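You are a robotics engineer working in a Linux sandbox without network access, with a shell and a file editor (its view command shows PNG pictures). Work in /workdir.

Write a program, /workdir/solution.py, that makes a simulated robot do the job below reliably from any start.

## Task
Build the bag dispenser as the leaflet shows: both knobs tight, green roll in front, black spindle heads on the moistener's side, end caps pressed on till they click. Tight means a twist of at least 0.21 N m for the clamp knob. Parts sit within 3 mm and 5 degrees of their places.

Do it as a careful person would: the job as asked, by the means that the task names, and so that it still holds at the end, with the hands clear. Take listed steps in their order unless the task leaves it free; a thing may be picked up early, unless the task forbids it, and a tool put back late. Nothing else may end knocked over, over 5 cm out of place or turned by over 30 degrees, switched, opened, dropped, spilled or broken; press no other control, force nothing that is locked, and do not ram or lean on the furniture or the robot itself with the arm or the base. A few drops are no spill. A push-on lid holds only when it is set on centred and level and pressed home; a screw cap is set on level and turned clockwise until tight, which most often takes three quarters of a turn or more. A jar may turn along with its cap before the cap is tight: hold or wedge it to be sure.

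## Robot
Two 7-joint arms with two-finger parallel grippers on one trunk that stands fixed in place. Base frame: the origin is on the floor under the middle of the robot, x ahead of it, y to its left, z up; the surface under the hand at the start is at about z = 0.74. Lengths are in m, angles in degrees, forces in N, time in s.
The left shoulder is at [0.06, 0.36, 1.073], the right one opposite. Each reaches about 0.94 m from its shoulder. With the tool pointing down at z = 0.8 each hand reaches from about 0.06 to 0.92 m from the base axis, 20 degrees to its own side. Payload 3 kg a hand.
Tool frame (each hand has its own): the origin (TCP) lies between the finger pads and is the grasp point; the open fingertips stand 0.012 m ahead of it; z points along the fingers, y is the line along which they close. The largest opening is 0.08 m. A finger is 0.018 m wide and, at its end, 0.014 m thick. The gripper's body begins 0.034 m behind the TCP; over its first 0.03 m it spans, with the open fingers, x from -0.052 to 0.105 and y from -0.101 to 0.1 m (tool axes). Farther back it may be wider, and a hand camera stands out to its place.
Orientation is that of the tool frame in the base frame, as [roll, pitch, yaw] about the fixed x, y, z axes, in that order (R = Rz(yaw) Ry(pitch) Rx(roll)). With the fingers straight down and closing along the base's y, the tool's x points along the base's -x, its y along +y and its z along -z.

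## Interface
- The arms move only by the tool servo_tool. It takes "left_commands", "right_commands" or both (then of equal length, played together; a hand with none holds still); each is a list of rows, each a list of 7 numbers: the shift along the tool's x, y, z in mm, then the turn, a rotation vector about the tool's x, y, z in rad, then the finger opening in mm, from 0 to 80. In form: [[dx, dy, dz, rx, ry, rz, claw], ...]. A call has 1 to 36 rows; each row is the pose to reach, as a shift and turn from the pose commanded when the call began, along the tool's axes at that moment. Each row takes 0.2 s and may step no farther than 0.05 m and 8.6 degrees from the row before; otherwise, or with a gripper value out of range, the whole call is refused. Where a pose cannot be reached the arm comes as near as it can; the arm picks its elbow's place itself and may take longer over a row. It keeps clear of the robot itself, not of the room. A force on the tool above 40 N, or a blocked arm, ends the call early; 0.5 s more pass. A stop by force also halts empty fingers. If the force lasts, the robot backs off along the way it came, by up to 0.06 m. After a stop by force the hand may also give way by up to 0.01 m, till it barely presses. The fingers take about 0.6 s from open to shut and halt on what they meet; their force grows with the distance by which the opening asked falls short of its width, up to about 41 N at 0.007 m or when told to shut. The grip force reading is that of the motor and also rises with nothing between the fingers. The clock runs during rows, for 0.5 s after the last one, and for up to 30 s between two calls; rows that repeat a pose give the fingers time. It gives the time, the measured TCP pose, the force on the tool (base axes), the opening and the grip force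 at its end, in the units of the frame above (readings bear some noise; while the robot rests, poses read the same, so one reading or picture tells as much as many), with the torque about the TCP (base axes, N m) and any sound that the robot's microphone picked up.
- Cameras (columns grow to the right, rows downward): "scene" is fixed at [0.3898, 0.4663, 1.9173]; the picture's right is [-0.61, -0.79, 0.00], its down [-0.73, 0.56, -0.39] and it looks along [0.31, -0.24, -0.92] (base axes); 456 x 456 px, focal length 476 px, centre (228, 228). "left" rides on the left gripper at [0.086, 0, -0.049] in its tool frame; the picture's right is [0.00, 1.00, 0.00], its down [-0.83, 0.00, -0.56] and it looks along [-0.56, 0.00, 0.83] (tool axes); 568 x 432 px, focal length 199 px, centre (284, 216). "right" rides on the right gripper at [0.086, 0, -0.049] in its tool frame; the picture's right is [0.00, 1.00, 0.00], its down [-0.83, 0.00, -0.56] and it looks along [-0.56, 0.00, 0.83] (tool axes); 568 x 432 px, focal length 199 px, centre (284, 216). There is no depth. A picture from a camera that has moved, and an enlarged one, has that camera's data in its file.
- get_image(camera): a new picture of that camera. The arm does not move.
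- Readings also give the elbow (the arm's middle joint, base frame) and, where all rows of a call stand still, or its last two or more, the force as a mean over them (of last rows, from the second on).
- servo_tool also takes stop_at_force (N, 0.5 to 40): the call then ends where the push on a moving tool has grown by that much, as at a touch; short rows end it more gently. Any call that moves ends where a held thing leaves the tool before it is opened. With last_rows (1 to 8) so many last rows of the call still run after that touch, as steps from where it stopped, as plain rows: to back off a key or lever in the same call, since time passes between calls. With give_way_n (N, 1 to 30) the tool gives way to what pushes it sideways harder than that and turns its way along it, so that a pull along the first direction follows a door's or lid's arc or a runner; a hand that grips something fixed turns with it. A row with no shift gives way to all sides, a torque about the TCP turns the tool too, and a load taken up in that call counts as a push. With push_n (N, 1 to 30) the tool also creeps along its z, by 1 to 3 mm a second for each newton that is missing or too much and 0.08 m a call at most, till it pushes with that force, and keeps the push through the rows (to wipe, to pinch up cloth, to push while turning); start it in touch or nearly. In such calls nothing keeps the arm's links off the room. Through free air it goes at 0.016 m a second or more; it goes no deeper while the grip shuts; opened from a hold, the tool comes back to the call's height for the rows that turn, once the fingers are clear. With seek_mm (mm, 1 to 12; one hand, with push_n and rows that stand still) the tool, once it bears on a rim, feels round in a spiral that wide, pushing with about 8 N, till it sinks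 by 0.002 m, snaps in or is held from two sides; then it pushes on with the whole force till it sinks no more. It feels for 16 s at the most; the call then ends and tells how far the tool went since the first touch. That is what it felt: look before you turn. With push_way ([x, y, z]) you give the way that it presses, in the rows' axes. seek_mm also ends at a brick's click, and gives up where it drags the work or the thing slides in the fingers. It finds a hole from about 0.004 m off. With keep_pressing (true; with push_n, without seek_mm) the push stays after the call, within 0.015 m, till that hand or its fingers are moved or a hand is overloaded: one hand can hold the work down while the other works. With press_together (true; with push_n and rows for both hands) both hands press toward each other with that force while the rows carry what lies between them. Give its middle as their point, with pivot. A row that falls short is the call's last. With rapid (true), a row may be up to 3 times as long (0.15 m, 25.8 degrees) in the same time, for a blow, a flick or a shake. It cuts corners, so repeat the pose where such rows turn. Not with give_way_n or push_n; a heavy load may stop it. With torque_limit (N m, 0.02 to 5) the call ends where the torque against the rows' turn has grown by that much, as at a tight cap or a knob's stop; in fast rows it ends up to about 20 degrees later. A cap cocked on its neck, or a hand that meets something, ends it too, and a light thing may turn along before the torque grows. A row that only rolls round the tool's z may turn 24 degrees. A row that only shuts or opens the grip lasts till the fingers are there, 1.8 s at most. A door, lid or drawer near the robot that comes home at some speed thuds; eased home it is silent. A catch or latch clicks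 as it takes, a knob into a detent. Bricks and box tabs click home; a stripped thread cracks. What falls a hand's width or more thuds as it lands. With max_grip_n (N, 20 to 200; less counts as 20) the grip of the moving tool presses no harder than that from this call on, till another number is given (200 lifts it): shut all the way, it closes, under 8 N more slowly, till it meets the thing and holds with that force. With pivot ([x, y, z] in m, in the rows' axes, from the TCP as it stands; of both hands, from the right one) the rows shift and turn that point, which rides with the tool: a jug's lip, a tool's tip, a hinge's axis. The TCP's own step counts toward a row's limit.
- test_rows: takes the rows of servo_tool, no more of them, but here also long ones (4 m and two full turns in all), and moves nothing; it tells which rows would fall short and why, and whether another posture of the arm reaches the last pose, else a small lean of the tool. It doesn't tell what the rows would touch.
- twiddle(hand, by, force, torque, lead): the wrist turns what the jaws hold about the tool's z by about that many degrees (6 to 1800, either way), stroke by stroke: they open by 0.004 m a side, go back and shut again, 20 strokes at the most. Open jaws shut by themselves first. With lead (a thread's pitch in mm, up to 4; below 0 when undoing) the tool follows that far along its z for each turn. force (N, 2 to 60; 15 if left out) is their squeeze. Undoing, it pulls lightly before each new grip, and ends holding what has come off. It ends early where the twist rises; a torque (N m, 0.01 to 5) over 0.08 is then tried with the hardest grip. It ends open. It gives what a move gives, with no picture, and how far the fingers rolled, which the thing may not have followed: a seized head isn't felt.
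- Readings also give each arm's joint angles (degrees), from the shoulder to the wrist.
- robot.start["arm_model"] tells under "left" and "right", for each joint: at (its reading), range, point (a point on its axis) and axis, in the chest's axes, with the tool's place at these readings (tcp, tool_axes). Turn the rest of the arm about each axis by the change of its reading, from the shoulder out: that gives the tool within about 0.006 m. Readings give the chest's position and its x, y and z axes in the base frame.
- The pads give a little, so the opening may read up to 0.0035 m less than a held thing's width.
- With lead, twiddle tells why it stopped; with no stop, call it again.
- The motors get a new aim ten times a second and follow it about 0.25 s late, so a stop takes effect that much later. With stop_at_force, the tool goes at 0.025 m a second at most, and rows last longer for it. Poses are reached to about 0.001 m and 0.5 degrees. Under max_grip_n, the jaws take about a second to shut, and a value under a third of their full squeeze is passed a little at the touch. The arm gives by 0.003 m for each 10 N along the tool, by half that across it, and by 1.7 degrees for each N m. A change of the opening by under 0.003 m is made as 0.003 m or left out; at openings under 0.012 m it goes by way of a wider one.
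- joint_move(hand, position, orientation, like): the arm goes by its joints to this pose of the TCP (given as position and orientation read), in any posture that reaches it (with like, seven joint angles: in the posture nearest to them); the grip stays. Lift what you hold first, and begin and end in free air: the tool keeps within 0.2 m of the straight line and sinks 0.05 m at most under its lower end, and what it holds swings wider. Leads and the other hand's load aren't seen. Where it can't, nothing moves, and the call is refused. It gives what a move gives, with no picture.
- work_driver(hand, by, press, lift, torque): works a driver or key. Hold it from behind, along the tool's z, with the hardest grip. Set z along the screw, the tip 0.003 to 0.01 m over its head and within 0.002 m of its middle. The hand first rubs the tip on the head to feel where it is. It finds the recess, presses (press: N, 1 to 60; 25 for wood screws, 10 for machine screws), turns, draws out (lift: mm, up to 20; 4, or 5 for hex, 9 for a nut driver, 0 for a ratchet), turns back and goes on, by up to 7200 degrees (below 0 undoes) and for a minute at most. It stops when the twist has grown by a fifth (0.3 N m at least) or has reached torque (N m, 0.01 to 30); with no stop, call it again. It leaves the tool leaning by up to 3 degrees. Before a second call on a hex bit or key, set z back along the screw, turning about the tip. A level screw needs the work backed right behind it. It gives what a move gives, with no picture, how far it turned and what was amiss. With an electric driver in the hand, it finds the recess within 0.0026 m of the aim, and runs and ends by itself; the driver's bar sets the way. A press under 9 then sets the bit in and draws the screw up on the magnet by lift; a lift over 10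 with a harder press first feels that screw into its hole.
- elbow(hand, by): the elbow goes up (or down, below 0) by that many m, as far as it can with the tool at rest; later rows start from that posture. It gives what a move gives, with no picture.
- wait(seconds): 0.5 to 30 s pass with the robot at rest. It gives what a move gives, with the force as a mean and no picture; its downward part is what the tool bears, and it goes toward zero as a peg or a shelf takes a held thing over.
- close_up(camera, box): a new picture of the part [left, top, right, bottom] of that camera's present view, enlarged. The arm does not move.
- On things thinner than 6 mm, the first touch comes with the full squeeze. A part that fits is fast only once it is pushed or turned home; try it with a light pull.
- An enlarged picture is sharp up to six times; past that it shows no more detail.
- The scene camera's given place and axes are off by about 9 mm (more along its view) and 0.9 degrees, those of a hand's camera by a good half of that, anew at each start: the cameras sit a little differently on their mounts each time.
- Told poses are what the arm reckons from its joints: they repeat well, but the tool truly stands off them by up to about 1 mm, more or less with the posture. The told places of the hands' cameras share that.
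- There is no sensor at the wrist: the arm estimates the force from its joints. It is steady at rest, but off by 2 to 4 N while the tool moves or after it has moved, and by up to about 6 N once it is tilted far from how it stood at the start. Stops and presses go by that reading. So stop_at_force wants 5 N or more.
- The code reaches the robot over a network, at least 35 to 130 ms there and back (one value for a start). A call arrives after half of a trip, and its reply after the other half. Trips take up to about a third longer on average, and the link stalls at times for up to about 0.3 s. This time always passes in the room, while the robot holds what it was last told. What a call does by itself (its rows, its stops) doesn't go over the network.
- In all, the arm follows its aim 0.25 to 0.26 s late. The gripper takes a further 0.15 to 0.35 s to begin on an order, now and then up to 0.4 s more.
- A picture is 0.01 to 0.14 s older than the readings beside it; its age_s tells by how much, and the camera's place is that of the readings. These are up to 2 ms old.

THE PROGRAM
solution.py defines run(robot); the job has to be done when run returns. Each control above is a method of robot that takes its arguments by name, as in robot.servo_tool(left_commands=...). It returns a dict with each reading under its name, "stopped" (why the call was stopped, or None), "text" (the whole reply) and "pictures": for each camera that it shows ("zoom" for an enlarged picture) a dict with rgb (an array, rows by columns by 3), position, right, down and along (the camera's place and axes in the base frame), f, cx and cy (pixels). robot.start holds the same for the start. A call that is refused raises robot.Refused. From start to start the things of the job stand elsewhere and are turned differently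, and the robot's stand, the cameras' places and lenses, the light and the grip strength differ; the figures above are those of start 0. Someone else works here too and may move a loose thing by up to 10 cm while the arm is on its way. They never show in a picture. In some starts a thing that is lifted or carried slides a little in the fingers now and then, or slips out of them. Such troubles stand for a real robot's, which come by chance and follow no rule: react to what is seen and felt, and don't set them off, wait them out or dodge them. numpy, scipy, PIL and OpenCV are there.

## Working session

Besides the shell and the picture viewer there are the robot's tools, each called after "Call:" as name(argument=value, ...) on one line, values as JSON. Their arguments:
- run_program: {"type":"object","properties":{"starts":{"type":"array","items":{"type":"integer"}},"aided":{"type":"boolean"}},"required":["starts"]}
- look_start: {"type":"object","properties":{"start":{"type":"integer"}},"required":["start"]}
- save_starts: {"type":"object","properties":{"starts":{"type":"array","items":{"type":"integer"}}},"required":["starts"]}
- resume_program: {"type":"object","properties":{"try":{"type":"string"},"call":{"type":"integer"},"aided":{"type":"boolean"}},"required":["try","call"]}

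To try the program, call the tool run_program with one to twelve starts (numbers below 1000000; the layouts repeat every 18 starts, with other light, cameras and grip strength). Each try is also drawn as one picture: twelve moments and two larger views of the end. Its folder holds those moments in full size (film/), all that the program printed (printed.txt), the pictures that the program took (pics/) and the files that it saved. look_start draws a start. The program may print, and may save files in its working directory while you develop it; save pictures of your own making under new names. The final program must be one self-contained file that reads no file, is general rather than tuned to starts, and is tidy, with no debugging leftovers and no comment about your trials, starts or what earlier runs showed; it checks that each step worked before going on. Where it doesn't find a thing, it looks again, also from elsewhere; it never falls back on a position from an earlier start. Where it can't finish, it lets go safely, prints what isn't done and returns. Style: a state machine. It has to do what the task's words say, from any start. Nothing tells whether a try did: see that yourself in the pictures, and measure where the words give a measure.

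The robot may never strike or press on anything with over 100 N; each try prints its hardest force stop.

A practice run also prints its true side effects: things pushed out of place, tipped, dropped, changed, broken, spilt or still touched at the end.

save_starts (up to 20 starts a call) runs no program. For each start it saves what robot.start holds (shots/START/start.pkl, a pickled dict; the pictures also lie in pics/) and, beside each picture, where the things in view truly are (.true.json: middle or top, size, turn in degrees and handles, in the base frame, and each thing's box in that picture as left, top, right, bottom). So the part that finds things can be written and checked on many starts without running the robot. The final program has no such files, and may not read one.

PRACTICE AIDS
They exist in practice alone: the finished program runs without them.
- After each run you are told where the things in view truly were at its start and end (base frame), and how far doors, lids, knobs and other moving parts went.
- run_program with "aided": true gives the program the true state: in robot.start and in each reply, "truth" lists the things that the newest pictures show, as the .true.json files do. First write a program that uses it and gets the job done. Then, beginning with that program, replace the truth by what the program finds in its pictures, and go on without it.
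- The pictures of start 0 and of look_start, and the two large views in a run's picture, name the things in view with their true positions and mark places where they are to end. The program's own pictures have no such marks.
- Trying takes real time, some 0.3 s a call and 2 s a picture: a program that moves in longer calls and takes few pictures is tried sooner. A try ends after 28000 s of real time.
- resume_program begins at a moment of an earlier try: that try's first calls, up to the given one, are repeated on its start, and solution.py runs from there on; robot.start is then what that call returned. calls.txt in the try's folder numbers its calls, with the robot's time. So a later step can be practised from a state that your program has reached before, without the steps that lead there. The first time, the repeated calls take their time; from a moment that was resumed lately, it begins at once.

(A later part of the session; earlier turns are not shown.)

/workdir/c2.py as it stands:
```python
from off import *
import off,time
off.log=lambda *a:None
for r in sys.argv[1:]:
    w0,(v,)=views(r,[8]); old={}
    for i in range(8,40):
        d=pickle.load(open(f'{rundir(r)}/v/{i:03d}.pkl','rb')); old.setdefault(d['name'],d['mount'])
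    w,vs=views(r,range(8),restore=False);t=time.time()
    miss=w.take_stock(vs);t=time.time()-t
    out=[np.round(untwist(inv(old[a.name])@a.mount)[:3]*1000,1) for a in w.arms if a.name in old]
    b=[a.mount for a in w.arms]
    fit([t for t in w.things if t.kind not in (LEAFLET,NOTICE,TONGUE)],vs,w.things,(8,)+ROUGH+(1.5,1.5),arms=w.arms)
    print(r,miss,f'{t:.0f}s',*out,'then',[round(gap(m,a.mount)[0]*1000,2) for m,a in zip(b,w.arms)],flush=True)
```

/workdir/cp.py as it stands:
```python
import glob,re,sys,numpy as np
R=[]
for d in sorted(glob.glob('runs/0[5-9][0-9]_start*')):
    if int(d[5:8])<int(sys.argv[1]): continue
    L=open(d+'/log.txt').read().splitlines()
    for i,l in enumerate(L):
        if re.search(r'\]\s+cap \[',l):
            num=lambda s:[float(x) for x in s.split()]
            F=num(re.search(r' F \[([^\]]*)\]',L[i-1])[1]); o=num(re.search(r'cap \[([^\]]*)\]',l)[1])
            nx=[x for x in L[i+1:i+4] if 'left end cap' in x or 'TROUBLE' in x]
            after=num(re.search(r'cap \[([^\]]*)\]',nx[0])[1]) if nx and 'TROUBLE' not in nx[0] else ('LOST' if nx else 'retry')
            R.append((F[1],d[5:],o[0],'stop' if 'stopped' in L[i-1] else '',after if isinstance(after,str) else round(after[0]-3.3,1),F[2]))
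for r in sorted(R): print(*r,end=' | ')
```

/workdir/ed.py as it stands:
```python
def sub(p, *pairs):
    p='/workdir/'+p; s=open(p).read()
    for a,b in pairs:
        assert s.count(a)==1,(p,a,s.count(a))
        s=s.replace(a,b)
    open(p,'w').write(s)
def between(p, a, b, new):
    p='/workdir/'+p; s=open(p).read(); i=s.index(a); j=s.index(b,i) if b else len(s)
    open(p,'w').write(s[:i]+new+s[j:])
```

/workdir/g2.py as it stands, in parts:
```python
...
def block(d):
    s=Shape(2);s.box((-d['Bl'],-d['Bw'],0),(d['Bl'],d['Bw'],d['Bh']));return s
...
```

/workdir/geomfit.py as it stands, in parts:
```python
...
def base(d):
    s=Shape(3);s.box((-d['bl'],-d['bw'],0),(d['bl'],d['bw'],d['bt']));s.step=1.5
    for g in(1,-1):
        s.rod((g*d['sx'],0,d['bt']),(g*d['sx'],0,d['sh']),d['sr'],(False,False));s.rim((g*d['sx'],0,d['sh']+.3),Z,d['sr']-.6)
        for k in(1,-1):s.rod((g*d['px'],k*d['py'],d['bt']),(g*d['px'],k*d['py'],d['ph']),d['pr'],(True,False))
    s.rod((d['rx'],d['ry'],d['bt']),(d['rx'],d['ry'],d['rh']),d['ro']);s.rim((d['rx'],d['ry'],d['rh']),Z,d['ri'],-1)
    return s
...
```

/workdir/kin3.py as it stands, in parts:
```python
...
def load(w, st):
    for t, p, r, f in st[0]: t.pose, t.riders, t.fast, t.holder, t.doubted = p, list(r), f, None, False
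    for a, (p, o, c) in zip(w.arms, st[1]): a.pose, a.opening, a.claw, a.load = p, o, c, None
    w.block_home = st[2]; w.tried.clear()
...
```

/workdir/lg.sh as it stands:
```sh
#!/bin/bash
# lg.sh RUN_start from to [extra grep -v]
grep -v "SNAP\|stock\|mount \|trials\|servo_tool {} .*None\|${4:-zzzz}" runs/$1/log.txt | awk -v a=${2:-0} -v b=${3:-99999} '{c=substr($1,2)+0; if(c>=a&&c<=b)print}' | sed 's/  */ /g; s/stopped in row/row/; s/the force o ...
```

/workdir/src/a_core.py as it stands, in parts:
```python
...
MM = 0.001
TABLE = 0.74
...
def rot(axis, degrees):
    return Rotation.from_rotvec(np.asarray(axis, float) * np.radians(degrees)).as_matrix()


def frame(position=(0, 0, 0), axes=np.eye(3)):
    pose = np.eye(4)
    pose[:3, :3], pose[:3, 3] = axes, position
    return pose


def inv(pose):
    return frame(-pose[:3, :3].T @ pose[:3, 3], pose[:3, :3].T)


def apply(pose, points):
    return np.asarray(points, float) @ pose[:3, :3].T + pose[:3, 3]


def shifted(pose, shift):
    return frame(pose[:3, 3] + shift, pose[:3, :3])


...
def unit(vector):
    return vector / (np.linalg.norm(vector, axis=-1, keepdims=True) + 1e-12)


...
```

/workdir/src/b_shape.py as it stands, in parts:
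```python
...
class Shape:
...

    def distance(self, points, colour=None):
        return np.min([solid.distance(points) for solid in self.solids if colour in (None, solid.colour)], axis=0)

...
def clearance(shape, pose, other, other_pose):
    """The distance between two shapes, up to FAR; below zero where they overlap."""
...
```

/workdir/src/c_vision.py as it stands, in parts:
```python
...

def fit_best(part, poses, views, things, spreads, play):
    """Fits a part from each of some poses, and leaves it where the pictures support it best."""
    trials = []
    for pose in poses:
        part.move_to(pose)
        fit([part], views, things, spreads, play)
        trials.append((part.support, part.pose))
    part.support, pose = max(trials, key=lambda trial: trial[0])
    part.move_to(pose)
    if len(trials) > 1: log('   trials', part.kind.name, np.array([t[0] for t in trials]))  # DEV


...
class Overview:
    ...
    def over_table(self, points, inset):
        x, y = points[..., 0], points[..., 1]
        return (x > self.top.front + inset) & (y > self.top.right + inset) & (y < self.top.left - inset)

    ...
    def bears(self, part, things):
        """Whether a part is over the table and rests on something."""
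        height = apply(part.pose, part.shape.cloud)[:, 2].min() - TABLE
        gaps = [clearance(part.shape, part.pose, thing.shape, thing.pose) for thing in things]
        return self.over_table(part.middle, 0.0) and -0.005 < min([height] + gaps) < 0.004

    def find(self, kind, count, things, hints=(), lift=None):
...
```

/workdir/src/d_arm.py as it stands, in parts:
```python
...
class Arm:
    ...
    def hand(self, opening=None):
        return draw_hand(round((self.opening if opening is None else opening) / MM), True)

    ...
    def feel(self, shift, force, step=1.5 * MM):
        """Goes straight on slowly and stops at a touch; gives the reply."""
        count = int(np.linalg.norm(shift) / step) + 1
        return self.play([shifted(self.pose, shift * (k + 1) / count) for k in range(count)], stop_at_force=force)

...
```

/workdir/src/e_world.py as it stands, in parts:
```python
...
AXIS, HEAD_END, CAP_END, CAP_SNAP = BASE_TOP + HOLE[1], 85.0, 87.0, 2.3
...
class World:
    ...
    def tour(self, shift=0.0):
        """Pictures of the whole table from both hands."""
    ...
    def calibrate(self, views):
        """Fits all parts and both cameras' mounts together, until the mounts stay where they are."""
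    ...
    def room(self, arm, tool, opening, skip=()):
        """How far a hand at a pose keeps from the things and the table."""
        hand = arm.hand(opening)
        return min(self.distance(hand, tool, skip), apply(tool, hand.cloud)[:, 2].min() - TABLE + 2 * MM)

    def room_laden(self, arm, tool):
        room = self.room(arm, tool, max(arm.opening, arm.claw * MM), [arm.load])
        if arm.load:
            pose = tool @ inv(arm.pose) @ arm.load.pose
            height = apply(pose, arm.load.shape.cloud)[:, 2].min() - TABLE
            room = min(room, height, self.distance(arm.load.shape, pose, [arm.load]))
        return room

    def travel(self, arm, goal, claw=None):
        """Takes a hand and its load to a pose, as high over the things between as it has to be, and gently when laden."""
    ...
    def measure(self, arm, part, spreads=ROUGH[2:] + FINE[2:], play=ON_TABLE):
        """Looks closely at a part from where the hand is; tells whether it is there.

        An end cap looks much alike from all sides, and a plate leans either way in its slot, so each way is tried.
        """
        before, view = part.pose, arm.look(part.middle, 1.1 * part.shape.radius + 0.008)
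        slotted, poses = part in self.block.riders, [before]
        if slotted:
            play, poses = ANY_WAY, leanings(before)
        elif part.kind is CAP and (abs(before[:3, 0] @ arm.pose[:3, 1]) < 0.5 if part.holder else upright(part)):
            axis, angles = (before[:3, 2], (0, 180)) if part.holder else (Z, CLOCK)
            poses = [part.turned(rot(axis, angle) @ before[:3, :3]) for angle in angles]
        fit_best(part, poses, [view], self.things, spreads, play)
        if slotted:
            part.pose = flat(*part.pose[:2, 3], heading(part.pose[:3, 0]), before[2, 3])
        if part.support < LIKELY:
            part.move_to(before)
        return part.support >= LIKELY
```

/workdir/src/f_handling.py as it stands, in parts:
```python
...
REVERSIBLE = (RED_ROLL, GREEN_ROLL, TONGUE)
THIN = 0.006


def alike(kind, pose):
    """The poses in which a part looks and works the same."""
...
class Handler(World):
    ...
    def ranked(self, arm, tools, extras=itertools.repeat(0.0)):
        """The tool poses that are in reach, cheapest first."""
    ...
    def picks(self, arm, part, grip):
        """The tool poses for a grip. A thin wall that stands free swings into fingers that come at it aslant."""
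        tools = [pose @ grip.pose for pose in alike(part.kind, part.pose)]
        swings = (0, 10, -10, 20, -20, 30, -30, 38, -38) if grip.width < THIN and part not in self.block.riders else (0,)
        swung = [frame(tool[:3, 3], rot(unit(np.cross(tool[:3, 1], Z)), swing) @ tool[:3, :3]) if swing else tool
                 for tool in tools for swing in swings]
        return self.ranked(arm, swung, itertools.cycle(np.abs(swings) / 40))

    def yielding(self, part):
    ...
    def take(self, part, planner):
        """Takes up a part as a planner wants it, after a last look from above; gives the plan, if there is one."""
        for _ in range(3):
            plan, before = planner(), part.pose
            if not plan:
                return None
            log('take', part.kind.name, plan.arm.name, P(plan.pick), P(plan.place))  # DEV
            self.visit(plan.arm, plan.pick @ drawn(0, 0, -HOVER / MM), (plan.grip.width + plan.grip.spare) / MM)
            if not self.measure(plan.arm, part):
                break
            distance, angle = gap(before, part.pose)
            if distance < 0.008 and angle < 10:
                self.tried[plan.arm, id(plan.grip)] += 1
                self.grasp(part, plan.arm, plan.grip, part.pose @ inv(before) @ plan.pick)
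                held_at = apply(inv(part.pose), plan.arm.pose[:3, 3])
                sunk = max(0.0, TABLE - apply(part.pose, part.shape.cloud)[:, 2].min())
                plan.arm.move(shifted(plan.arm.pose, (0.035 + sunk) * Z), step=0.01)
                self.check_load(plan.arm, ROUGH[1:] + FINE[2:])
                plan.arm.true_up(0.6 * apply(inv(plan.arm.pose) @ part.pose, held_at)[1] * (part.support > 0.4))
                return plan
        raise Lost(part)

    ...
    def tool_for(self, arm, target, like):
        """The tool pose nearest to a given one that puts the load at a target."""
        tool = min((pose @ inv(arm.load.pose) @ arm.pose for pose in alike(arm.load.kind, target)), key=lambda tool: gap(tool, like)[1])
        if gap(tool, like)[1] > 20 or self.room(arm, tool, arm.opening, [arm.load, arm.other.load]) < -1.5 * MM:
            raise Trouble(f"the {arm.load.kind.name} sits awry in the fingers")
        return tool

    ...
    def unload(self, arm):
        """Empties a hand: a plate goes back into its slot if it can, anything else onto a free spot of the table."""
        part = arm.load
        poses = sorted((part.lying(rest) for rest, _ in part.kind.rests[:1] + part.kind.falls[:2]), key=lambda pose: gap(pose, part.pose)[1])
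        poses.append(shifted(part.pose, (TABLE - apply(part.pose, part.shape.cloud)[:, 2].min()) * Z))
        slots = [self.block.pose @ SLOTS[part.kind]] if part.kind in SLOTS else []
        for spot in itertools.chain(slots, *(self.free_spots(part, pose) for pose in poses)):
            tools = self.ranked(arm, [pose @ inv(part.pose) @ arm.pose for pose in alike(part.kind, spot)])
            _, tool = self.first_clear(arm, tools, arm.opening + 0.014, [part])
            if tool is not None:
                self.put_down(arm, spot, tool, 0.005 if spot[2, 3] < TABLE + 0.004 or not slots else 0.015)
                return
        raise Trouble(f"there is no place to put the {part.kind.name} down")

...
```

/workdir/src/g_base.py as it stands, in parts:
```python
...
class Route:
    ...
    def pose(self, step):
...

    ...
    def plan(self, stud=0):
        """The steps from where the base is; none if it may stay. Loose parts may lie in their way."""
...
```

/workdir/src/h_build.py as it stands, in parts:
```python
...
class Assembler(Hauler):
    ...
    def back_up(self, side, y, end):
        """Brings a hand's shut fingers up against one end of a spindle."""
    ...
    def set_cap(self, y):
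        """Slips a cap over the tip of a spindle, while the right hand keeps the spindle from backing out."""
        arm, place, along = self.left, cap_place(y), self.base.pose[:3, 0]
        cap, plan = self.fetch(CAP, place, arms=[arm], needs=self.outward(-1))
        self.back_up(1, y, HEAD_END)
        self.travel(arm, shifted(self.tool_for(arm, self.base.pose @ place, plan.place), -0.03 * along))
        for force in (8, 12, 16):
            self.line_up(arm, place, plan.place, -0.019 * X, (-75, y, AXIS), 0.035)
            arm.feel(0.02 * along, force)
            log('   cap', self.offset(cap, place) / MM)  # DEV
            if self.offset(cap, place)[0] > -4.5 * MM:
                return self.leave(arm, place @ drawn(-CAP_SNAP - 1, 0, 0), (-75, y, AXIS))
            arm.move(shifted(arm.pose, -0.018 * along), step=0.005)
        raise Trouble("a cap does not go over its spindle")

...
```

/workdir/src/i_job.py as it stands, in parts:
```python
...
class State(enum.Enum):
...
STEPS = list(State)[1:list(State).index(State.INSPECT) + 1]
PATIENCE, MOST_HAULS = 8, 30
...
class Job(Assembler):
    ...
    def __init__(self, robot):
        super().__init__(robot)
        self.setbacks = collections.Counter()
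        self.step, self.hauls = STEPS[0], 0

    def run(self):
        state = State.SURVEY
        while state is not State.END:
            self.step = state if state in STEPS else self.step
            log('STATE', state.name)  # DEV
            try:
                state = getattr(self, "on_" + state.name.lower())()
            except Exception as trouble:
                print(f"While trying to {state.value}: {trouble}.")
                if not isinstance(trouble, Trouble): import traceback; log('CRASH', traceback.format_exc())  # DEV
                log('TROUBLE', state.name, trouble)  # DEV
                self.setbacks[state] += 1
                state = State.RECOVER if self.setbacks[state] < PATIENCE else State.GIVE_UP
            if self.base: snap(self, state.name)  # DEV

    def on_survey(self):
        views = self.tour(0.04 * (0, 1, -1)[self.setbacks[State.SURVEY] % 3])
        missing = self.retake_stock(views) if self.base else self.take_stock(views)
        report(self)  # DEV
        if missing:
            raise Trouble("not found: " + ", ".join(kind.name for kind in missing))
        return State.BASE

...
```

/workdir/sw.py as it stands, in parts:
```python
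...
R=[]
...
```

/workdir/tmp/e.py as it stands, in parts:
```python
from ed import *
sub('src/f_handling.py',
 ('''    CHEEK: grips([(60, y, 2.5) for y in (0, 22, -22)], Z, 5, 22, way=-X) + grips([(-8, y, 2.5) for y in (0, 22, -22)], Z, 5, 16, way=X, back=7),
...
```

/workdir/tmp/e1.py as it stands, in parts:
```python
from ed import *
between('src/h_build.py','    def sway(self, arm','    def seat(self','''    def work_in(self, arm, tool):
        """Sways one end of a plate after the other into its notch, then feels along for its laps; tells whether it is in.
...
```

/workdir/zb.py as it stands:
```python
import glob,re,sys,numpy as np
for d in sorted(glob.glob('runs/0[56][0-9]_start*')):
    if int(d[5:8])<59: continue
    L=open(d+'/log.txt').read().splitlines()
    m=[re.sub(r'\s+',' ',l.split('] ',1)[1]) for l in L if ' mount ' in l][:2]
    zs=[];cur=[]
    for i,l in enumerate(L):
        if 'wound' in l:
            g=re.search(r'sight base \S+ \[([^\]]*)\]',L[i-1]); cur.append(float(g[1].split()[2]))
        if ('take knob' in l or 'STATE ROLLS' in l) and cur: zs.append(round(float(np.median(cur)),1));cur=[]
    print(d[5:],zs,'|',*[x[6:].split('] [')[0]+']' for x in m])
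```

```bash
cd /workdir && pkill -f c2.py; PYTHONPATH=.:$PYTHONPATH python3 - <<'EOF'
from ed import sub
sub('src/b_shape.py',
('''    def distance(self, points, colour=None):
        return np.min(''','''    def height(self, pose):
        """How far the lowest point is over the table."""
        return (self.cloud @ pose[2, :3]).min() + pose[2, 3] - TABLE

    def distance(self, points, colour=None):
        return np.min('''))
sub('src/c_vision.py',
('''        height = apply(part.pose, part.shape.cloud)[:, 2].min() - TABLE
        gaps = [clearance(part.shape, part.pose, thing.shape, thing.pose) for thing in things]
        return self.over_table(part.middle, 0.0) and -0.005 < min([height] + gaps) < 0.004
''','''        gaps = [clearance(part.shape, part.pose, thing.shape, thing.pose) for thing in things]
        return self.over_table(part.middle, 0.0) and -0.005 < min([part.shape.height(part.pose)] + gaps) < 0.004
'''),
('''def fit_best(part, poses, views, things, spreads, play):
    """Fits a part from each of some poses, and leaves it where the pictures support it best."""
''','''def fit_best(part, poses, views, things, spreads, play, lead=0.0):
    """Fits a part from each of some poses, and leaves it where the pictures support it best; the first may have a lead."""
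'''),
('''    part.support, pose = max(trials, key=lambda trial: trial[0])
''','''    part.support, pose = max(trials, key=lambda trial: trial[0] + lead * (trial is trials[0]))
'''))
sub('src/e_world.py',
('apply(tool, hand.cloud)[:, 2].min() - TABLE + 2 * MM)','hand.height(tool) + 2 * MM)'),
('''            height = apply(pose, arm.load.shape.cloud)[:, 2].min() - TABLE
            room = min(room, height, self''','''            room = min(room, arm.load.shape.height(pose), self'''),
('''        fit_best(part, poses, [view], self.things, spreads, play)
        if slotted:''','''        fit_best(part, poses, [view], self.things, spreads, play, 0.1 if part.holder else 0.0)
        if slotted:'''))
sub('src/f_handling.py',
('max(0.0, TABLE - apply(part.pose, part.shape.cloud)[:, 2].min())','max(0.0, -part.shape.height(part.pose))'),
('(TABLE - apply(part.pose, part.shape.cloud)[:, 2].min()) * Z','-part.shape.height(part.pose) * Z'),
('''        """The tool poses for a grip. A thin wall that stands free swings into fingers that come at it aslant."""
        tools = [pose @ grip.pose for pose in alike(part.kind, part.pose)]
        swings = (0, 10, -10, 20, -20, 30, -30, 38, -38) if grip.width < THIN and part not in self.block.riders else (0,)
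        swung = [frame(tool[:3, 3], rot(unit(np.cross(tool[:3, 1], Z)), swing) @ tool[:3, :3]) if swing else tool
                 for tool in tools for swing in swings]
        return self.ranked(arm, swung, itertools.cycle(np.abs(swings) / 40))
''','''        """The tool poses for a grip. A thin wall that stands free swings into fingers that come at it aslant, as far as the table lets it."""
        tools = [pose @ grip.pose for pose in alike(part.kind, part.pose)]
        costs = [0.0] * len(tools)
        if grip.width < THIN and part not in self.block.riders:
            for tool, swing in itertools.product(tuple(tools), SWINGS):
                swung = frame(tool[:3, 3], rot(unit(np.cross(tool[:3, 1], Z)), swing) @ tool[:3, :3])
                sunk = max(0.0, -part.shape.height(swung @ inv(grip.pose)))
                if sunk < 0.012:
                    tools.append(swung)
                    costs.append(abs(swing) / 40 + 20 * sunk)
        return self.ranked(arm, tools, costs)
'''),
('THIN = 0.006\n','THIN, SWINGS = 0.006, (10, -10, 20, -20, 30, -30, 38, -38)\n'))
sub('src/h_build.py',
('''        """Slips a cap over the tip of a spindle, while the right hand keeps the spindle from backing out."""
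''','''        """Slips a cap over the tip of a spindle, while the right hand keeps the spindle from backing out.

        It stops short of the catch, since a cap that is let go under pressure can spring off.
        """
'''),
('''        self.back_up(1, y, HEAD_END)
        self.travel(arm, shifted(self.tool_for(arm, self.base.pose @ place, plan.place), -0.03 * along))
''','''        self.travel(arm, shifted(self.tool_for(arm, self.base.pose @ place, plan.place), -0.03 * along))
        self.back_up(1, y, HEAD_END)
'''),
('arm.feel(0.02 * along, force)','arm.feel((0.019 - 1.8 * MM) * along, force)'))
sub('src/i_job.py',
('''                self.setbacks[state] += 1
                state = State.RECOVER if self.setbacks[state] < PATIENCE else State.GIVE_UP
''','''                stage = state, len(self.base.riders) if self.base else 0
                self.setbacks[stage] += 1
                state = State.RECOVER if self.setbacks[stage] < PATIENCE else State.GIVE_UP
'''),
('''        self.step, self.hauls = STEPS[0], 0
''','''        self.step, self.hauls = STEPS[0], 0
        self.tour_shift = 0
'''),
('''        views = self.tour(0.04 * (0, 1, -1)[self.setbacks[State.SURVEY] % 3])
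''','''        shift, self.tour_shift = self.tour_shift, self.tour_shift + 1
        views = self.tour(0.04 * (0, 1, -1)[shift % 3])
'''))
EOF
sed -n 25,58p src/i_job.py; cat kin.py | head -40
```

```text
class Job(Assembler):
    """The state machine. Each state skips what is already done, so after any trouble the job begins again at SURVEY."""

    def __init__(self, robot):
        super().__init__(robot)
        self.setbacks = collections.Counter()
        self.step, self.hauls = STEPS[0], 0
        self.tour_shift = 0

    def run(self):
        state = State.SURVEY
        while state is not State.END:
            self.step = state if state in STEPS else self.step
            log('STATE', state.name)  # DEV
            try:
                state = getattr(self, "on_" + state.name.lower())()
            except Exception as trouble:
                print(f"While trying to {state.value}: {trouble}.")
                if not isinstance(trouble, Trouble): import traceback; log('CRASH', traceback.format_exc())  # DEV
                log('TROUBLE', state.name, trouble)  # DEV
                stage = state, len(self.base.riders) if self.base else 0
                self.setbacks[stage] += 1
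                state = State.RECOVER if self.setbacks[stage] < PATIENCE else State.GIVE_UP
            if self.base: snap(self, state.name)  # DEV

    def on_survey(self):
        shift, self.tour_shift = self.tour_shift, self.tour_shift + 1
        views = self.tour(0.04 * (0, 1, -1)[shift % 3])
        missing = self.retake_stock(views) if self.base else self.take_stock(views)
        report(self)  # DEV
        if missing:
            raise Trouble("not found: " + ", ".join(kind.name for kind in missing))
        return State.BASE

# offline kinematic harness: whole job on true layouts, no vision, no physics
from off import *
import time, traceback
QUIET = os.environ.get('V') is None
LINES = []
def log(*a):
    line = ' '.join(map(str, a)); LINES.append(line)
    if not QUIET: print(line, flush=True)
import off
for k, v in dict(log=log, snap=lambda *a: None, report=lambda *a: None).items(): setattr(off, k, v)
class Refused(Exception): pass
class Fake:
    Refused = Refused
    def __init__(self, w): self.w = w; self.t = 0; self.calls = 0; self.warn = collections.Counter(); self.picks = 0; self.held = {}
    def width(self, arm, pose):
        pts = np.stack(np.meshgrid([-6, 0, 6], np.arange(-40, 40.1, .5), [-4, 2, 8, 11]), -1).reshape(-1, 3) * MM
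        pts = pts[np.abs(pts[:, 1]) <= arm.opening / 2 + 1e-4]
        ys = [pts[t.shape.distance(apply(inv(t.pose) @ pose, pts)) < 0, 1] for t in self.w.things]
        for t, y in zip(self.w.things, ys):
            if t.kind is CHEEK and len(y): return 0.005
        ys = np.concatenate(ys); return float(np.ptp(ys)) if len(ys) else 0.0
    def servo_tool(self, **k):
        r = dict(stopped=None, time_s=self.t, text='x'); self.calls += 1
        for a in self.w.arms:
            pose, opening = a.pose, a.opening; rows = k.get(a.name + '_commands')
            if rows:
                assert 1 <= len(rows) <= 36
                prev = a.pose
                for n, row in enumerate(rows):
                    pose = a.pose @ twist(np.r_[np.array(row[:3]) * MM, row[3:6]]); d, an = gap(prev, pose); prev = pose
                    if d > .0501 or an > 8.6: raise Refused(f'step {d} {an}')
                    where = next(f.name for f in traceback.extract_stack()[::-1] if f.name not in ('servo_tool', 'call', 'play', 'move', 'travel', 'visit', 'settle', 'feel', 'set_claw', '<genexpr>')) if n == 0 else where
                    if a.strain(pose) > 1.15: self.warn[f'strain {where}'] += 1
                    if n % 2 == 0 or n == len(rows) - 1:
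                        if clearance(a.hand(), pose, a.other.hand(), a.other.pose) < 0.012: self.warn[f'hands {where}'] += 1
                        if where not in ('haul', 'slide_block', 'back_up', 'centre_roll', 'seat', 'put_down', 'set_cap', 'press_cap', 'release', 'grasp'):
                            if self.w.room(a, pose, a.opening, [a.load]) < -1 * MM: self.warn[f'room {where}'] += 1
                self.t += .2 * len(rows) + .5
                claw = rows[-1][6] * MM
                opening = claw if claw > 0 else a.opening if a.load else self.width(a, pose)
```

```bash
cd /workdir && PYTHONPATH=.:$PYTHONPATH python3 - <<'EOF'
from ed import sub
sub('src/i_job.py',
('''        self.tour_shift = 0
''',''),
('''        shift, self.tour_shift = self.tour_shift, self.tour_shift + 1
        views = self.tour(0.04 * (0, 1, -1)[shift % 3])
''','''        failures = sum(count for (state, _), count in self.setbacks.items() if state is State.SURVEY)
        views = self.tour(0.04 * (0, 1, -1)[failures % 3])
'''))
EOF
python3 build.py full; (timeout 560 python3 kin.py 0 1 2 3 4 5 6 7 8 > tmp/k1.txt 2>&1 &); timeout 560 python3 kin.py 9 10 11 12 13 14 15 16 17 > tmp/k2.txt 2>&1; sleep 5; cut -c1-200 tmp/k1.txt tmp/k2.txt
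```

```text
2488 lines
0 OK  14s sim 723 hauls 13 takes 14 {'end': 1} {'room turn_cheek': 8, 'room thread': 1} set()
1 OK  24s sim 874 hauls 28 takes 13 {} {'room turn_cheek': 8, 'room thread': 1} set()
2 OK  11s sim 691 hauls 12 takes 13 {} {'room turn_cheek': 8, 'room thread': 1} set()
3 OK  18s sim 784 hauls 20 takes 13 {} {'room turn_cheek': 8, 'room thread': 1} set()
4 OK  13s sim 686 hauls 13 takes 13 {} {'room turn_cheek': 8, 'room thread': 1} set()
5 OK  15s sim 661 hauls 7 takes 15 {'knob': 1, 'end': 1} {'room turn_cheek': 8, 'room sink': 1, 'room thread': 1} set()
6 OK  4s sim 544 hauls 2 takes 13 {} {'room turn_cheek': 8, 'room thread': 1} set()
7 OK  8s sim 557 hauls 1 takes 13 {} {'room sink': 2, 'room turn_cheek': 8, 'room thread': 1} set()
8 OK  15s sim 765 hauls 17 takes 14 {'end': 1} {'room turn_cheek': 8, 'room thread': 1} set()
9 OK  11s sim 720 hauls 15 takes 13 {} {'room sink': 2, 'room turn_cheek': 8, 'room thread': 1} set()
10 OK  21s sim 762 hauls 16 takes 15 {'knob': 1, 'end': 1} {'room sink': 2, 'room turn_cheek': 8, 'room thread': 1} set()
11 OK  9s sim 556 hauls 1 takes 13 {} {'room turn_cheek': 8, 'room thread': 1} set()
12 OK  10s sim 588 hauls 4 takes 13 {} {'room turn_cheek': 8, 'room thread': 1} set()
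13 OK  15s sim 731 hauls 15 takes 13 {} {'room turn_cheek': 8, 'room sink': 1, 'room thread': 1} set()
14 OK  30s sim 915 hauls 30 takes 13 {} {'room sink': 1, 'room turn_cheek': 8, 'room thread': 1} set()
15 OK  17s sim 707 hauls 10 takes 15 {'cheek': 1, 'knob': 1} {'room turn_cheek': 8, 'room thread': 1} set()
16 OK  13s sim 670 hauls 10 takes 14 {'red': 1} {'room turn_cheek': 8, 'room thread': 1} set()
17 OK  11s sim 673 hauls 5 takes 16 {'cheek': 1, 'red': 1, 'end': 1} {'room sink': 1, 'room turn_cheek': 8, 'room thread': 1} set()
```

```bash
cd /workdir && (python3 c2.py 66.153 > tmp/c2b.txt &) ; python3 c2.py 66.150; sleep 3; cat tmp/c2b.txt
```

```text
66.150 [] 26s [-2.7  2.   3.5] [-0.2  0.1  0.1] then [np.float64(0.09), np.float64(0.14)]
```

Call:
run_program(starts=[150,153,154,155,156,157])

```text
start 150: the program ran to its end; ended at 1735 s after 762 calls; force stops 0; side effects: none; picture: runs/067_start150/film.png
truly, at the start (base frame, m): dispenser base middle [0.697, 0.053, 0.754], turned -121.0 degrees; dispenser cheek middle [0.867, -0.202, 0.782], turned -114.0 degrees; dispenser cheek middle [0.951, 0.232, 0.782], turned -87.0 degrees; green produce roll middle [0.637, 0.306, 0.765], turned -168.0 degrees; roll spindle middle [0.623, -0.385, 0.766], turned 172.0 degrees; red produce roll middle [0.724, 0.293, 0.765], turned 180.0 degrees; roll spindle middle [0.682, -0.396, 0.766], turned 172.0 degrees; tongue bar middle [0.829, 0.416, 0.771], turned -115.0 degrees; notice plate middle [0.879, 0.392, 0.785], turned -115.0 degrees; finger moistener middle [0.852, -0.39, 0.756], turned -60.0 degrees; clamp knob middle [0.72, -0.153, 0.755], turned -61.0 degrees; clamp knob middle [0.644, -0.214, 0.755], turned -81.0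 degrees; end cap middle [0.621, 0.427, 0.751], turned -178.0 degrees; end cap middle [0.687, 0.439, 0.751], turned -147.0 degrees; spindle rest middle [0.655, -0.379, 0.754], turned -101.0 degrees; plate block middle [0.854, 0.404, 0.75], turned -115.0 degrees
truly, at the end (base frame, m): dispenser base middle [0.669, 0.052, 0.754], turned -91.0 degrees; dispenser cheek middle [0.668, -0.039, 0.79], turned -92.0 degrees; dispenser cheek middle [0.67, 0.143, 0.79], turned 88.0 degrees; green produce roll middle [0.633, 0.053, 0.792], turned -176.0 degrees; roll spindle middle [0.705, 0.048, 0.795], turned -180.0 degrees; red produce roll middle [0.705, 0.052, 0.792], turned -1.0 degrees; roll spindle middle [0.633, 0.051, 0.795], turned -180.0 degrees; tongue bar middle [0.597, 0.054, 0.828], turned -90.0 degrees; notice plate middle [0.741, 0.049, 0.842], turned -90.0 degrees; finger moistener middle [0.607, -0.062, 0.764], turned -1.0 degrees; clamp knob middle [0.668, -0.063, 0.768], turned -64.0 degrees; clamp knob middle [0.67, 0.167, 0.768], turned -128.0 degrees; end cap middle [0.705, 0.127, 0.795], turned 179.0 degrees; end cap middle [0.633, 0.13, 0.795], turned 0.0 degrees; spindle rest middle [0.655, -0.379, 0.754], turned -101.0 degrees; bread bag roll middle [0.674, -0.737, 0.762], turned 0.0 degrees
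While trying to set the cheeks on the base: the cheek has slipped in the fingers.
While trying to find all the parts: not found: cheek.
While trying to find all the parts: not found: cheek.
While trying to screw both knobs tight: the knob is not where it was thought to be.
The dispenser is built.

start 153: the program ran to its end; ended at 1525 s after 749 calls; force stops 0; side effects: none; picture: runs/067_start153/film.png
truly, at the start (base frame, m): dispenser base middle [0.792, 0.141, 0.754], turned 142.0 degrees; dispenser cheek middle [0.91, -0.177, 0.782], turned 3.0 degrees; dispenser cheek middle [0.894, 0.367, 0.782], turned 83.0 degrees; green produce roll middle [0.621, 0.4, 0.765], turned 149.0 degrees; roll spindle middle [0.668, -0.221, 0.766], turned -166.0 degrees; red produce roll middle [0.734, 0.428, 0.765], turned 155.0 degrees; roll spindle middle [0.727, -0.209, 0.766], turned -166.0 degrees; tongue bar middle [0.885, 0.55, 0.771], turned -117.0 degrees; notice plate middle [0.935, 0.524, 0.785], turned -117.0 degrees; finger moistener middle [0.802, -0.09, 0.756], turned 35.0 degrees; clamp knob middle [0.595, -0.087, 0.755], turned 54.0 degrees; clamp knob middle [0.659, -0.071, 0.755], turned -90.0 degrees; end cap middle [0.744, 0.528, 0.751], turned 155.0 degrees; end cap middle [0.678, 0.591, 0.751], turned 144.0 degrees; spindle rest middle [0.695, -0.203, 0.754], turned -78.0 degrees
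truly, at the end (base frame, m): dispenser base middle [0.663, 0.123, 0.754], turned -93.0 degrees; dispenser cheek middle [0.658, 0.032, 0.79], turned -95.0 degrees; dispenser cheek middle [0.668, 0.214, 0.79], turned 85.0 degrees; green produce roll middle [0.627, 0.125, 0.792], turned 177.0 degrees; roll spindle middle [0.627, 0.123, 0.795], turned 178.0 degrees; red produce roll middle [0.699, 0.121, 0.792], turned -3.0 degrees; roll spindle middle [0.699, 0.117, 0.795], turned 177.0 degrees; tongue bar middle [0.591, 0.128, 0.828], turned -93.0 degrees; notice plate middle [0.735, 0.118, 0.842], turned -93.0 degrees; finger moistener middle [0.595, 0.01, 0.764], turned 62.0 degrees; clamp knob middle [0.67, 0.238, 0.768], turned 47.0 degrees; clamp knob middle [0.656, 0.009, 0.768], turned -113.0 degrees; end cap middle [0.702, 0.196, 0.795], turned 172.0 degrees; end cap middle [0.631, 0.202, 0.795], turned 0.0 degrees; bread bag roll middle [0.674, -0.587, 0.762], turned 0.0 degrees; snack bag roll middle [0.674, -0.662, 0.762], turned 0.0 degrees
The dispenser is built.

start 154: the program ran to its end; ended at 1726 s after 822 calls; force stops 1, the hardest at 40 N; side effects: none; picture: runs/067_start154/film.png
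truly, at the start (base frame, m): dispenser base middle [0.799, 0.043, 0.754], turned -17.0 degrees; dispenser cheek middle [0.894, -0.164, 0.782], turned -85.0 degrees; dispenser cheek middle [0.975, 0.287, 0.782], turned 2.0 degrees; green produce roll middle [0.646, 0.321, 0.765], turned -171.0 degrees; roll spindle middle [0.621, -0.359, 0.766], turned -156.0 degrees; red produce roll middle [0.725, 0.28, 0.765], turned -176.0 degrees; roll spindle middle [0.677, -0.338, 0.766], turned -156.0 degrees; tongue bar middle [0.81, 0.456, 0.771], turned -90.0 degrees; notice plate middle [0.866, 0.456, 0.785], turned -90.0 degrees; finger moistener middle [0.817, -0.351, 0.756], turned 139.0 degrees; clamp knob middle [0.643, -0.154, 0.755], turned -120.0 degrees; clamp knob middle [0.718, -0.153, 0.755], turned -79.0 degrees; end cap middle [0.629, 0.435, 0.751], turned -146.0 degrees; end cap middle [0.736, 0.476, 0.751], turned 143.0 degrees; spindle rest middle [0.644, -0.337, 0.754], turned -69.0 degrees; plate block middle [0.838, 0.456, 0.75], turned -90.0 degrees
truly, at the end (base frame, m): dispenser base middle [0.653, 0.079, 0.754], turned -89.0 degrees; dispenser cheek middle [0.654, -0.012, 0.79], turned -90.0 degrees; dispenser cheek middle [0.652, 0.17, 0.79], turned 90.0 degrees; green produce roll middle [0.617, 0.078, 0.792], turned 1.0 degrees; roll spindle middle [0.617, 0.077, 0.795], turned 1.0 degrees; red produce roll middle [0.689, 0.08, 0.792], turned -179.0 degrees; roll spindle middle [0.689, 0.076, 0.795], turned -179.0 degrees; tongue bar middle [0.581, 0.079, 0.828], turned -89.0 degrees; notice plate middle [0.725, 0.078, 0.842], turned -89.0 degrees; finger moistener middle [0.593, -0.038, 0.764], turned 154.0 degrees; clamp knob middle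 [0.654, -0.036, 0.768], turned -122.0 degrees; clamp knob middle [0.651, 0.194, 0.768], turned -155.0 degrees; end cap middle [0.687, 0.155, 0.795], turned 1.0 degrees; end cap middle [0.615, 0.156, 0.795], turned 1.0 degrees; bread bag roll middle [0.674, -0.687, 0.762], turned 0.0 degrees; spindle rest middle [0.644, -0.337, 0.754], turned -69.0 degrees
While trying to turn the base toward the robot: the base is not where it was thought to be.
The dispenser is built.

start 155: the program ran to its end; ended at 1588 s after 696 calls; force stops 0; side effects: none; picture: runs/067_start155/film.png
truly, at the start (base frame, m): dispenser base middle [0.725, 0.092, 0.754], turned -107.0 degrees; dispenser cheek middle [0.88, -0.218, 0.782], turned -90.0 degrees; dispenser cheek middle [0.964, 0.211, 0.782], turned 27.0 degrees; green produce roll middle [0.611, 0.369, 0.765], turned 176.0 degrees; roll spindle middle [0.666, -0.367, 0.766], turned -176.0 degrees; red produce roll middle [0.717, 0.375, 0.765], turned 167.0 degrees; roll spindle middle [0.726, -0.365, 0.766], turned -176.0 degrees; tongue bar middle [0.84, 0.475, 0.771], turned -111.0 degrees; notice plate middle [0.893, 0.454, 0.785], turned -111.0 degrees; finger moistener middle [0.831, -0.311, 0.756], turned -123.0 degrees; clamp knob middle [0.591, -0.135, 0.755], turned -79.0 degrees; clamp knob middle [0.692, -0.223, 0.755], turned 75.0 degrees; end cap middle [0.649, 0.459, 0.751], turned 179.0 degrees; end cap middle [0.638, 0.502, 0.751], turned -158.0 degrees; spindle rest middle [0.695, -0.354, 0.754], turned -88.0 degrees
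truly, at the end (base frame, m): dispenser base middle [0.684, 0.099, 0.754], turned -91.0 degrees; dispenser cheek middle [0.681, 0.008, 0.79], turned -93.0 degrees; dispenser cheek middle [0.686, 0.19, 0.79], turned 88.0 degrees; green produce roll middle [0.647, 0.1, 0.792], turned 179.0 degrees; roll spindle middle [0.647, 0.098, 0.795], turned 180.0 degrees; red produce roll middle [0.719, 0.097, 0.792], turned -2.0 degrees; tongue bar middle [0.611, 0.102, 0.828], turned -91.0 degrees; notice plate middle [0.756, 0.096, 0.842], turned -91.0 degrees; finger moistener middle [0.62, -0.015, 0.764], turned -124.0 degrees; clamp knob middle [0.681, -0.016, 0.768], turned -99.0 degrees; clamp knob middle [0.686, 0.214, 0.768], turned 26.0 degrees; end cap middle [0.649, 0.177, 0.795], turned -1.0 degrees; end cap middle [0.721, 0.174, 0.795], turned 179.0 degrees; bread bag roll middle [0.674, -0.687, 0.762], turned 0.0 degrees; spindle rest middle [0.695, -0.354, 0.754], turned -88.0 degrees; snack bag roll middle [0.674, -0.762, 0.762], turned 0.0 degrees
While trying to hang the rolls on their spindles: the green roll is not where it was thought to be.
While trying to put the moistener in its ring: the moistener has slipped in the fingers.
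The dispenser is built.

start 156: the program ran to its end; ended at 1593 s after 735 calls; force stops 0; side effects: none; picture: runs/067_start156/film.png
truly, at the start (base frame, m): dispenser base middle [0.786, 0.093, 0.754], turned -115.0 degrees; dispenser cheek middle [0.839, -0.177, 0.782], turned 117.0 degrees; dispenser cheek middle [0.864, 0.327, 0.782], turned 97.0 degrees; green produce roll middle [0.605, 0.363, 0.765], turned 179.0 degrees; roll spindle middle [0.612, -0.291, 0.766], turned -165.0 degrees; red produce roll middle [0.704, 0.365, 0.765], turned 160.0 degrees; roll spindle middle [0.67, -0.278, 0.766], turned -165.0 degrees; tongue bar middle [0.889, 0.506, 0.771], turned -106.0 degrees; notice plate middle [0.943, 0.491, 0.785], turned -106.0 degrees; finger moistener middle [0.804, -0.323, 0.756], turned -121.0 degrees; clamp knob middle [0.601, -0.146, 0.755], turned -107.0 degrees; clamp knob middle [0.591, -0.053, 0.755], turned -74.0 degrees; end cap middle [0.593, 0.473, 0.751], turned 179.0 degrees; end cap middle [0.648, 0.504, 0.751], turned 175.0 degrees; spindle rest middle [0.639, -0.272, 0.754], turned -77.0 degrees
truly, at the end (base frame, m): dispenser base middle [0.643, 0.12, 0.754], turned -90.0 degrees; dispenser cheek middle [0.644, 0.211, 0.79], turned 89.0 degrees; dispenser cheek middle [0.643, 0.029, 0.79], turned -91.0 degrees; green produce roll middle [0.607, 0.12, 0.792], turned -1.0 degrees; roll spindle middle [0.607, 0.118, 0.795], turned -179.0 degrees; red produce roll middle [0.679, 0.12, 0.792], turned 0.0 degrees; tongue bar middle [0.571, 0.122, 0.828], turned -90.0 degrees; notice plate middle [0.716, 0.119, 0.842], turned -90.0 degrees; finger moistener middle [0.581, 0.003, 0.764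], turned -105.0 degrees; clamp knob middle [0.643, 0.235, 0.768], turned -115.0 degrees; clamp knob middle [0.643, 0.005, 0.768], turned -97.0 degrees; end cap middle [0.679, 0.196, 0.795], turned 179.0 degrees; end cap middle [0.607, 0.197, 0.795], turned 178.0 degrees; bread bag roll middle [0.674, -0.637, 0.762], turned 0.0 degrees; snack bag roll middle [0.674, -0.712, 0.762], turned 0.0 degrees; freezer sticker box middle [0.809, -0.633, 0.77], turned -87.0 degrees
While trying to hang the rolls on their spindles: the spindle sits awry in the fingers.
The dispenser is built.

start 157: the program ran to its end; ended at 1823 s after 823 calls; force stops 0; side effects: none; picture: runs/067_start157/film.png
truly, at the start (base frame, m): dispenser base middle [0.736, 0.156, 0.754], turned 37.0 degrees; dispenser cheek middle [0.844, -0.107, 0.782], turned -84.0 degrees; dispenser cheek middle [0.869, 0.374, 0.782], turned 90.0 degrees; green produce roll middle [0.632, 0.408, 0.765], turned 162.0 degrees; roll spindle middle [0.653, -0.223, 0.766], turned 178.0 degrees; red produce roll middle [0.736, 0.45, 0.765], turned -173.0 degrees; roll spindle middle [0.713, -0.229, 0.766], turned 178.0 degrees; tongue bar middle [0.837, 0.523, 0.771], turned -68.0 degrees; notice plate middle [0.889, 0.544, 0.785], turned -68.0 degrees; finger moistener middle [0.83, -0.237, 0.756], turned -115.0 degrees; clamp knob middle [0.607, -0.095, 0.755], turned 68.0 degrees; clamp knob middle [0.672, -0.05, 0.755], turned -107.0 degrees; end cap middle [0.66, 0.503, 0.751], turned -176.0 degrees; end cap middle [0.615, 0.542, 0.751], turned 173.0 degrees; spindle rest middle [0.684, -0.214, 0.754], turned -95.0 degrees
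truly, at the end (base frame, m): dispenser base middle [0.648, 0.126, 0.754], turned -87.0 degrees; dispenser cheek middle [0.652, 0.036, 0.79], turned -89.0 degrees; dispenser cheek middle [0.644, 0.217, 0.79], turned 92.0 degrees; green produce roll middle [0.612, 0.125, 0.792], turned -177.0 degrees; roll spindle middle [0.684, 0.125, 0.795], turned 2.0 degrees; red produce roll middle [0.685, 0.129, 0.792], turned 3.0 degrees; roll spindle middle [0.613, 0.122, 0.795], turned -176.0 degrees; tongue bar middle [0.577, 0.124, 0.828], turned -87.0 degrees; notice plate middle [0.721, 0.129, 0.842], turned -87.0 degrees; finger moistener middle [0.592, 0.007, 0.764], turned -95.0 degrees; clamp knob middle [0.643, 0.241, 0.768], turned 68.0 degrees; clamp knob middle [0.653, 0.012, 0.768], turned -122.0 degrees; end cap middle [0.68, 0.204, 0.795], turned 4.0 degrees; end cap middle [0.608, 0.201, 0.795], turned 7.0 degrees; bread bag roll middle [0.674, -0.587, 0.762], turned 0.0 degrees; snack bag roll middle [0.674, -0.662, 0.762], turned 0.0 degrees
While trying to put the moistener in its ring: the moistener is not where it was thought to be.
The dispenser is built.
```

```bash
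cd /workdir; python3 cp.py 67 | sed 's/_start/./g'; echo; python3 zb.py | tail -6; echo; W=190 ./lg.sh 067_start150 30 200 "STATE BASE\|STATE RECOVER" | head -40
```

```text
0.6 067.156 -1.33  -1.7 0.5 | 0.6 067.157 -1.52  -2.2 2.4 | 0.8 067.153 -2.64  -3.4 -1.2 | 0.9 067.155 -2.28  -2.5 -0.5 | 1.0 067.157 -11.36 stop retry 0.1 | 1.1 067.150 -2.61  -2.8 2.2 | 1.5 067.154 -1.3  -2.0 -1.1 | 1.8 067.150 -2.39  -3.2 1.2 | 2.2 067.155 -2.48  -3.4 -2.2 | 2.3 067.153 -1.21  -2.3 1.3 | 2.6 067.157 -2.69  -3.2 4.3 | 2.8 067.156 -2.35  -3.1 0.2 | 4.1 067.154 -2.37  -4.0 -0.5 | 
067_start150 [-0.3, 0.3] |  left [ 3.05 -6.58 9.28]  right [-1.43 -1.23 -2.04]
067_start153 [0.1, 0.3] |  left [ 0.31 -0.44 0.24]  right [ 1.41 -1.77 3.76]
067_start154 [-0.2, -0.1] |  left [ 0.83 -8.19 -3.04]  right [-3.63 4.93 11.01]
067_start155 [0.1, -0.1] |  left [-1.11 -1.22 0.1 ]  right [ 4.72 -0.44 2.01]
067_start156 [0.3, 0.1] |  left [-0.64 -0.46 11.96]  right [-1.1 3.95 -1.81]
067_start157 [-0.2, 0.1] |  left [ 1.42 -2.46 -5.46]  right [-2.64 0.52 1.79]

[32 93s v11] haul 4 (0, 1) left 0 0.0 [-3.3 5.3 -1.1] 7.4 [671.5 167.5 767. ] [180. -0.3 89.4]
[35 96s v12] measure left base 0.85 [0.68 -0.42 0. ] [0. 0. 0.29]
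[35 96s v12] STATE CHEEKS
[35 96s v12] take cheek right [878.1 -176. 815. ] [169.8 11.8 154. ] [669.8 -11.2 823. ] [180. 12. 179.5]
[38 107s v13] measure right cheek 0.74 [0.34 1.02 0. ] [0. 0. -0.02]
[39 111s v13] right servo_tool {'stop_at_force': 15} [879.4 -176.6 814.1] [169.9 12.1 154.3] F [-1.6 0.3 2.3] M [-0.15 -0.08 -0.31] w 32.6 0.1 | None {}
[44 117s v13] missed [0.98 -0.08 5.42] [-1.08 0.38 0.16] chest axes: [[1.0, 0.0, -0.0001], [0.0, 1.0, 0.0], [0.0001, 0.0, 1.0]]
[46 118s v14] measure right cheek held 0.75 [0.04 -0.52 -0.88] [-0.4 0. -0.03]
[49 123s v16] sight base 0.65 [-1.32 0.65 0.54] [0.03 0.04 0.11] cheek 0.76 [0.03 -0.18 0.15] [-0. -0.01 0.02]
[55 128s v18] sight base 0.71 [0.17 0.15 0.67] [0.06 0.06 -0.08] cheek 0.78 [-0. -0. -0.] [-0.01 0. -0. ]
[60 136s v18] right servo_tool {'stop_at_force': 8} [671.5 -10.1 823.6] [180. 12.3 179.4] F [-1.2 -1.7 5.9] M [0. 0.45 -0.15] w 5.0 42.8 | None {}
[60 136s v18] short [-0.02 0.79 -0.74]
[64 140s v20] sight base 0.73 [0.11 -0.36 0.43] [0.02 0.02 0.06] cheek 0.88 [0.13 0.24 -1.02] [-0.12 -0.05 -0.18]
[64 140s v20] left cheek [0.02 0.53 -0.81]
[64 140s v20] take cheek left [929.3 259.5 815. ] [-158.1 23.4 -167.8] [691.3 114.6 823.5] [-180. 25. -0.4]
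[67 150s v21] measure left cheek 0.71 [0.32 0.43 0. ] [0. 0. -0.04]
[68 154s v21] left servo_tool {'stop_at_force': 15} [928.7 258.4 814.4] [-158. 23.1 -167.8] F [-0.5 1.1 -1. ] M [-0.26 -0.14 -0.17] w 33.5 0.1 | None {}
[74 160s v22] measure left cheek held 0.54 [0.08 4.17 0.92] [2.13 0.04 0.13]
[74 160s v22] SLIP cheek row 30 (left hand): the held thing left the tool; the commanded pose is now the measured one 0.0 [704.9 131.6 784.8] [-6.1 -4.3 110.4]
[74 160s v22] TROUBLE CHEEKS the cheek has slipped in the fingers
[77 177s v22] STATE SURVEY
[94 211s v30] examine cheek 0.0 [1020.7 -224.6 776.2] [171.5 -79.5 6. ]
[94 211s v30] TROUBLE SURVEY not found: cheek
[95 245s v30] STATE SURVEY
[118 322s v41] examine cheek 0.14 [716.4 134.9 757.5] [-0.2 -1.1 126.1]
[118 322s v41] TROUBLE SURVEY not found: cheek
[119 341s v41] STATE SURVEY
[142 418s v52] examine cheek 0.74 [716.8 133.9 753.2] [-0. -19.4 125.6]
[142 418s v52] STATE CHEEKS
[142 418s v52] take cheek left [731.3 113.7 824. ] [170.6 0. -144.4] [671.5 115. 823. ] [-180. 0. 179.5]
[144 421s v53] measure left cheek 0.69 [-0.08 0.17 0.03] [-0. 0. -0.]
[145 425s v53] left servo_tool {'stop_at_force': 15} [731.3 113. 824.3] [170.6 0.2 -144.4] F [1. 0.8 0.1] M [-0.16 0.09 -0.04] w 32.6 0.2 | None {}
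[149 430s v53] missed [0.97 0.71 4.9 ] [0.9 0.02 -0.1 ] chest axes: [[1.0, 0.0, -0.0001], [0.0, 1.0, 0.0], [0.0001, 0.0, 1.0]]
[151 431s v54] measure left cheek held 0.84 [-0.05 1.24 -1.15] [0.78 0.11 -0.04]
[154 433s v56] sight base 0.69 [0.28 -0.64 0.09] [0.06 0.02 0.03] cheek 0.83 [0.05 -0.12 -0.36] [0.05 -0.11 0.09]
[160 438s v58] sight base 0.73 [-0.52 0.09 0.26] [0.08 0.07 0.01] cheek 0.82 [-0. -0.02 -0.07] [-0.01 -0.03 -0. ]
[165 446s v58] left servo_tool {'stop_at_force': 8} [671.7 115.3 824.5] [-180. 0.9 179.5] F [0.3 0. 3.6] M [0.01 0.51 -0.12] w 5.0 43.0 | None {}
[165 446s v58] short [-0.02 0.95 -0.43]
[169 450s v60] sight base 0.69 [0.36 -0.38 0.24] [0.05 0.03 -0.02] cheek 0.91 [-0.14 -0.3 -0.22] [0.19 0.15 -0.09]
[169 450s v60] left cheek [-0.22 0.66 -0.16]
```

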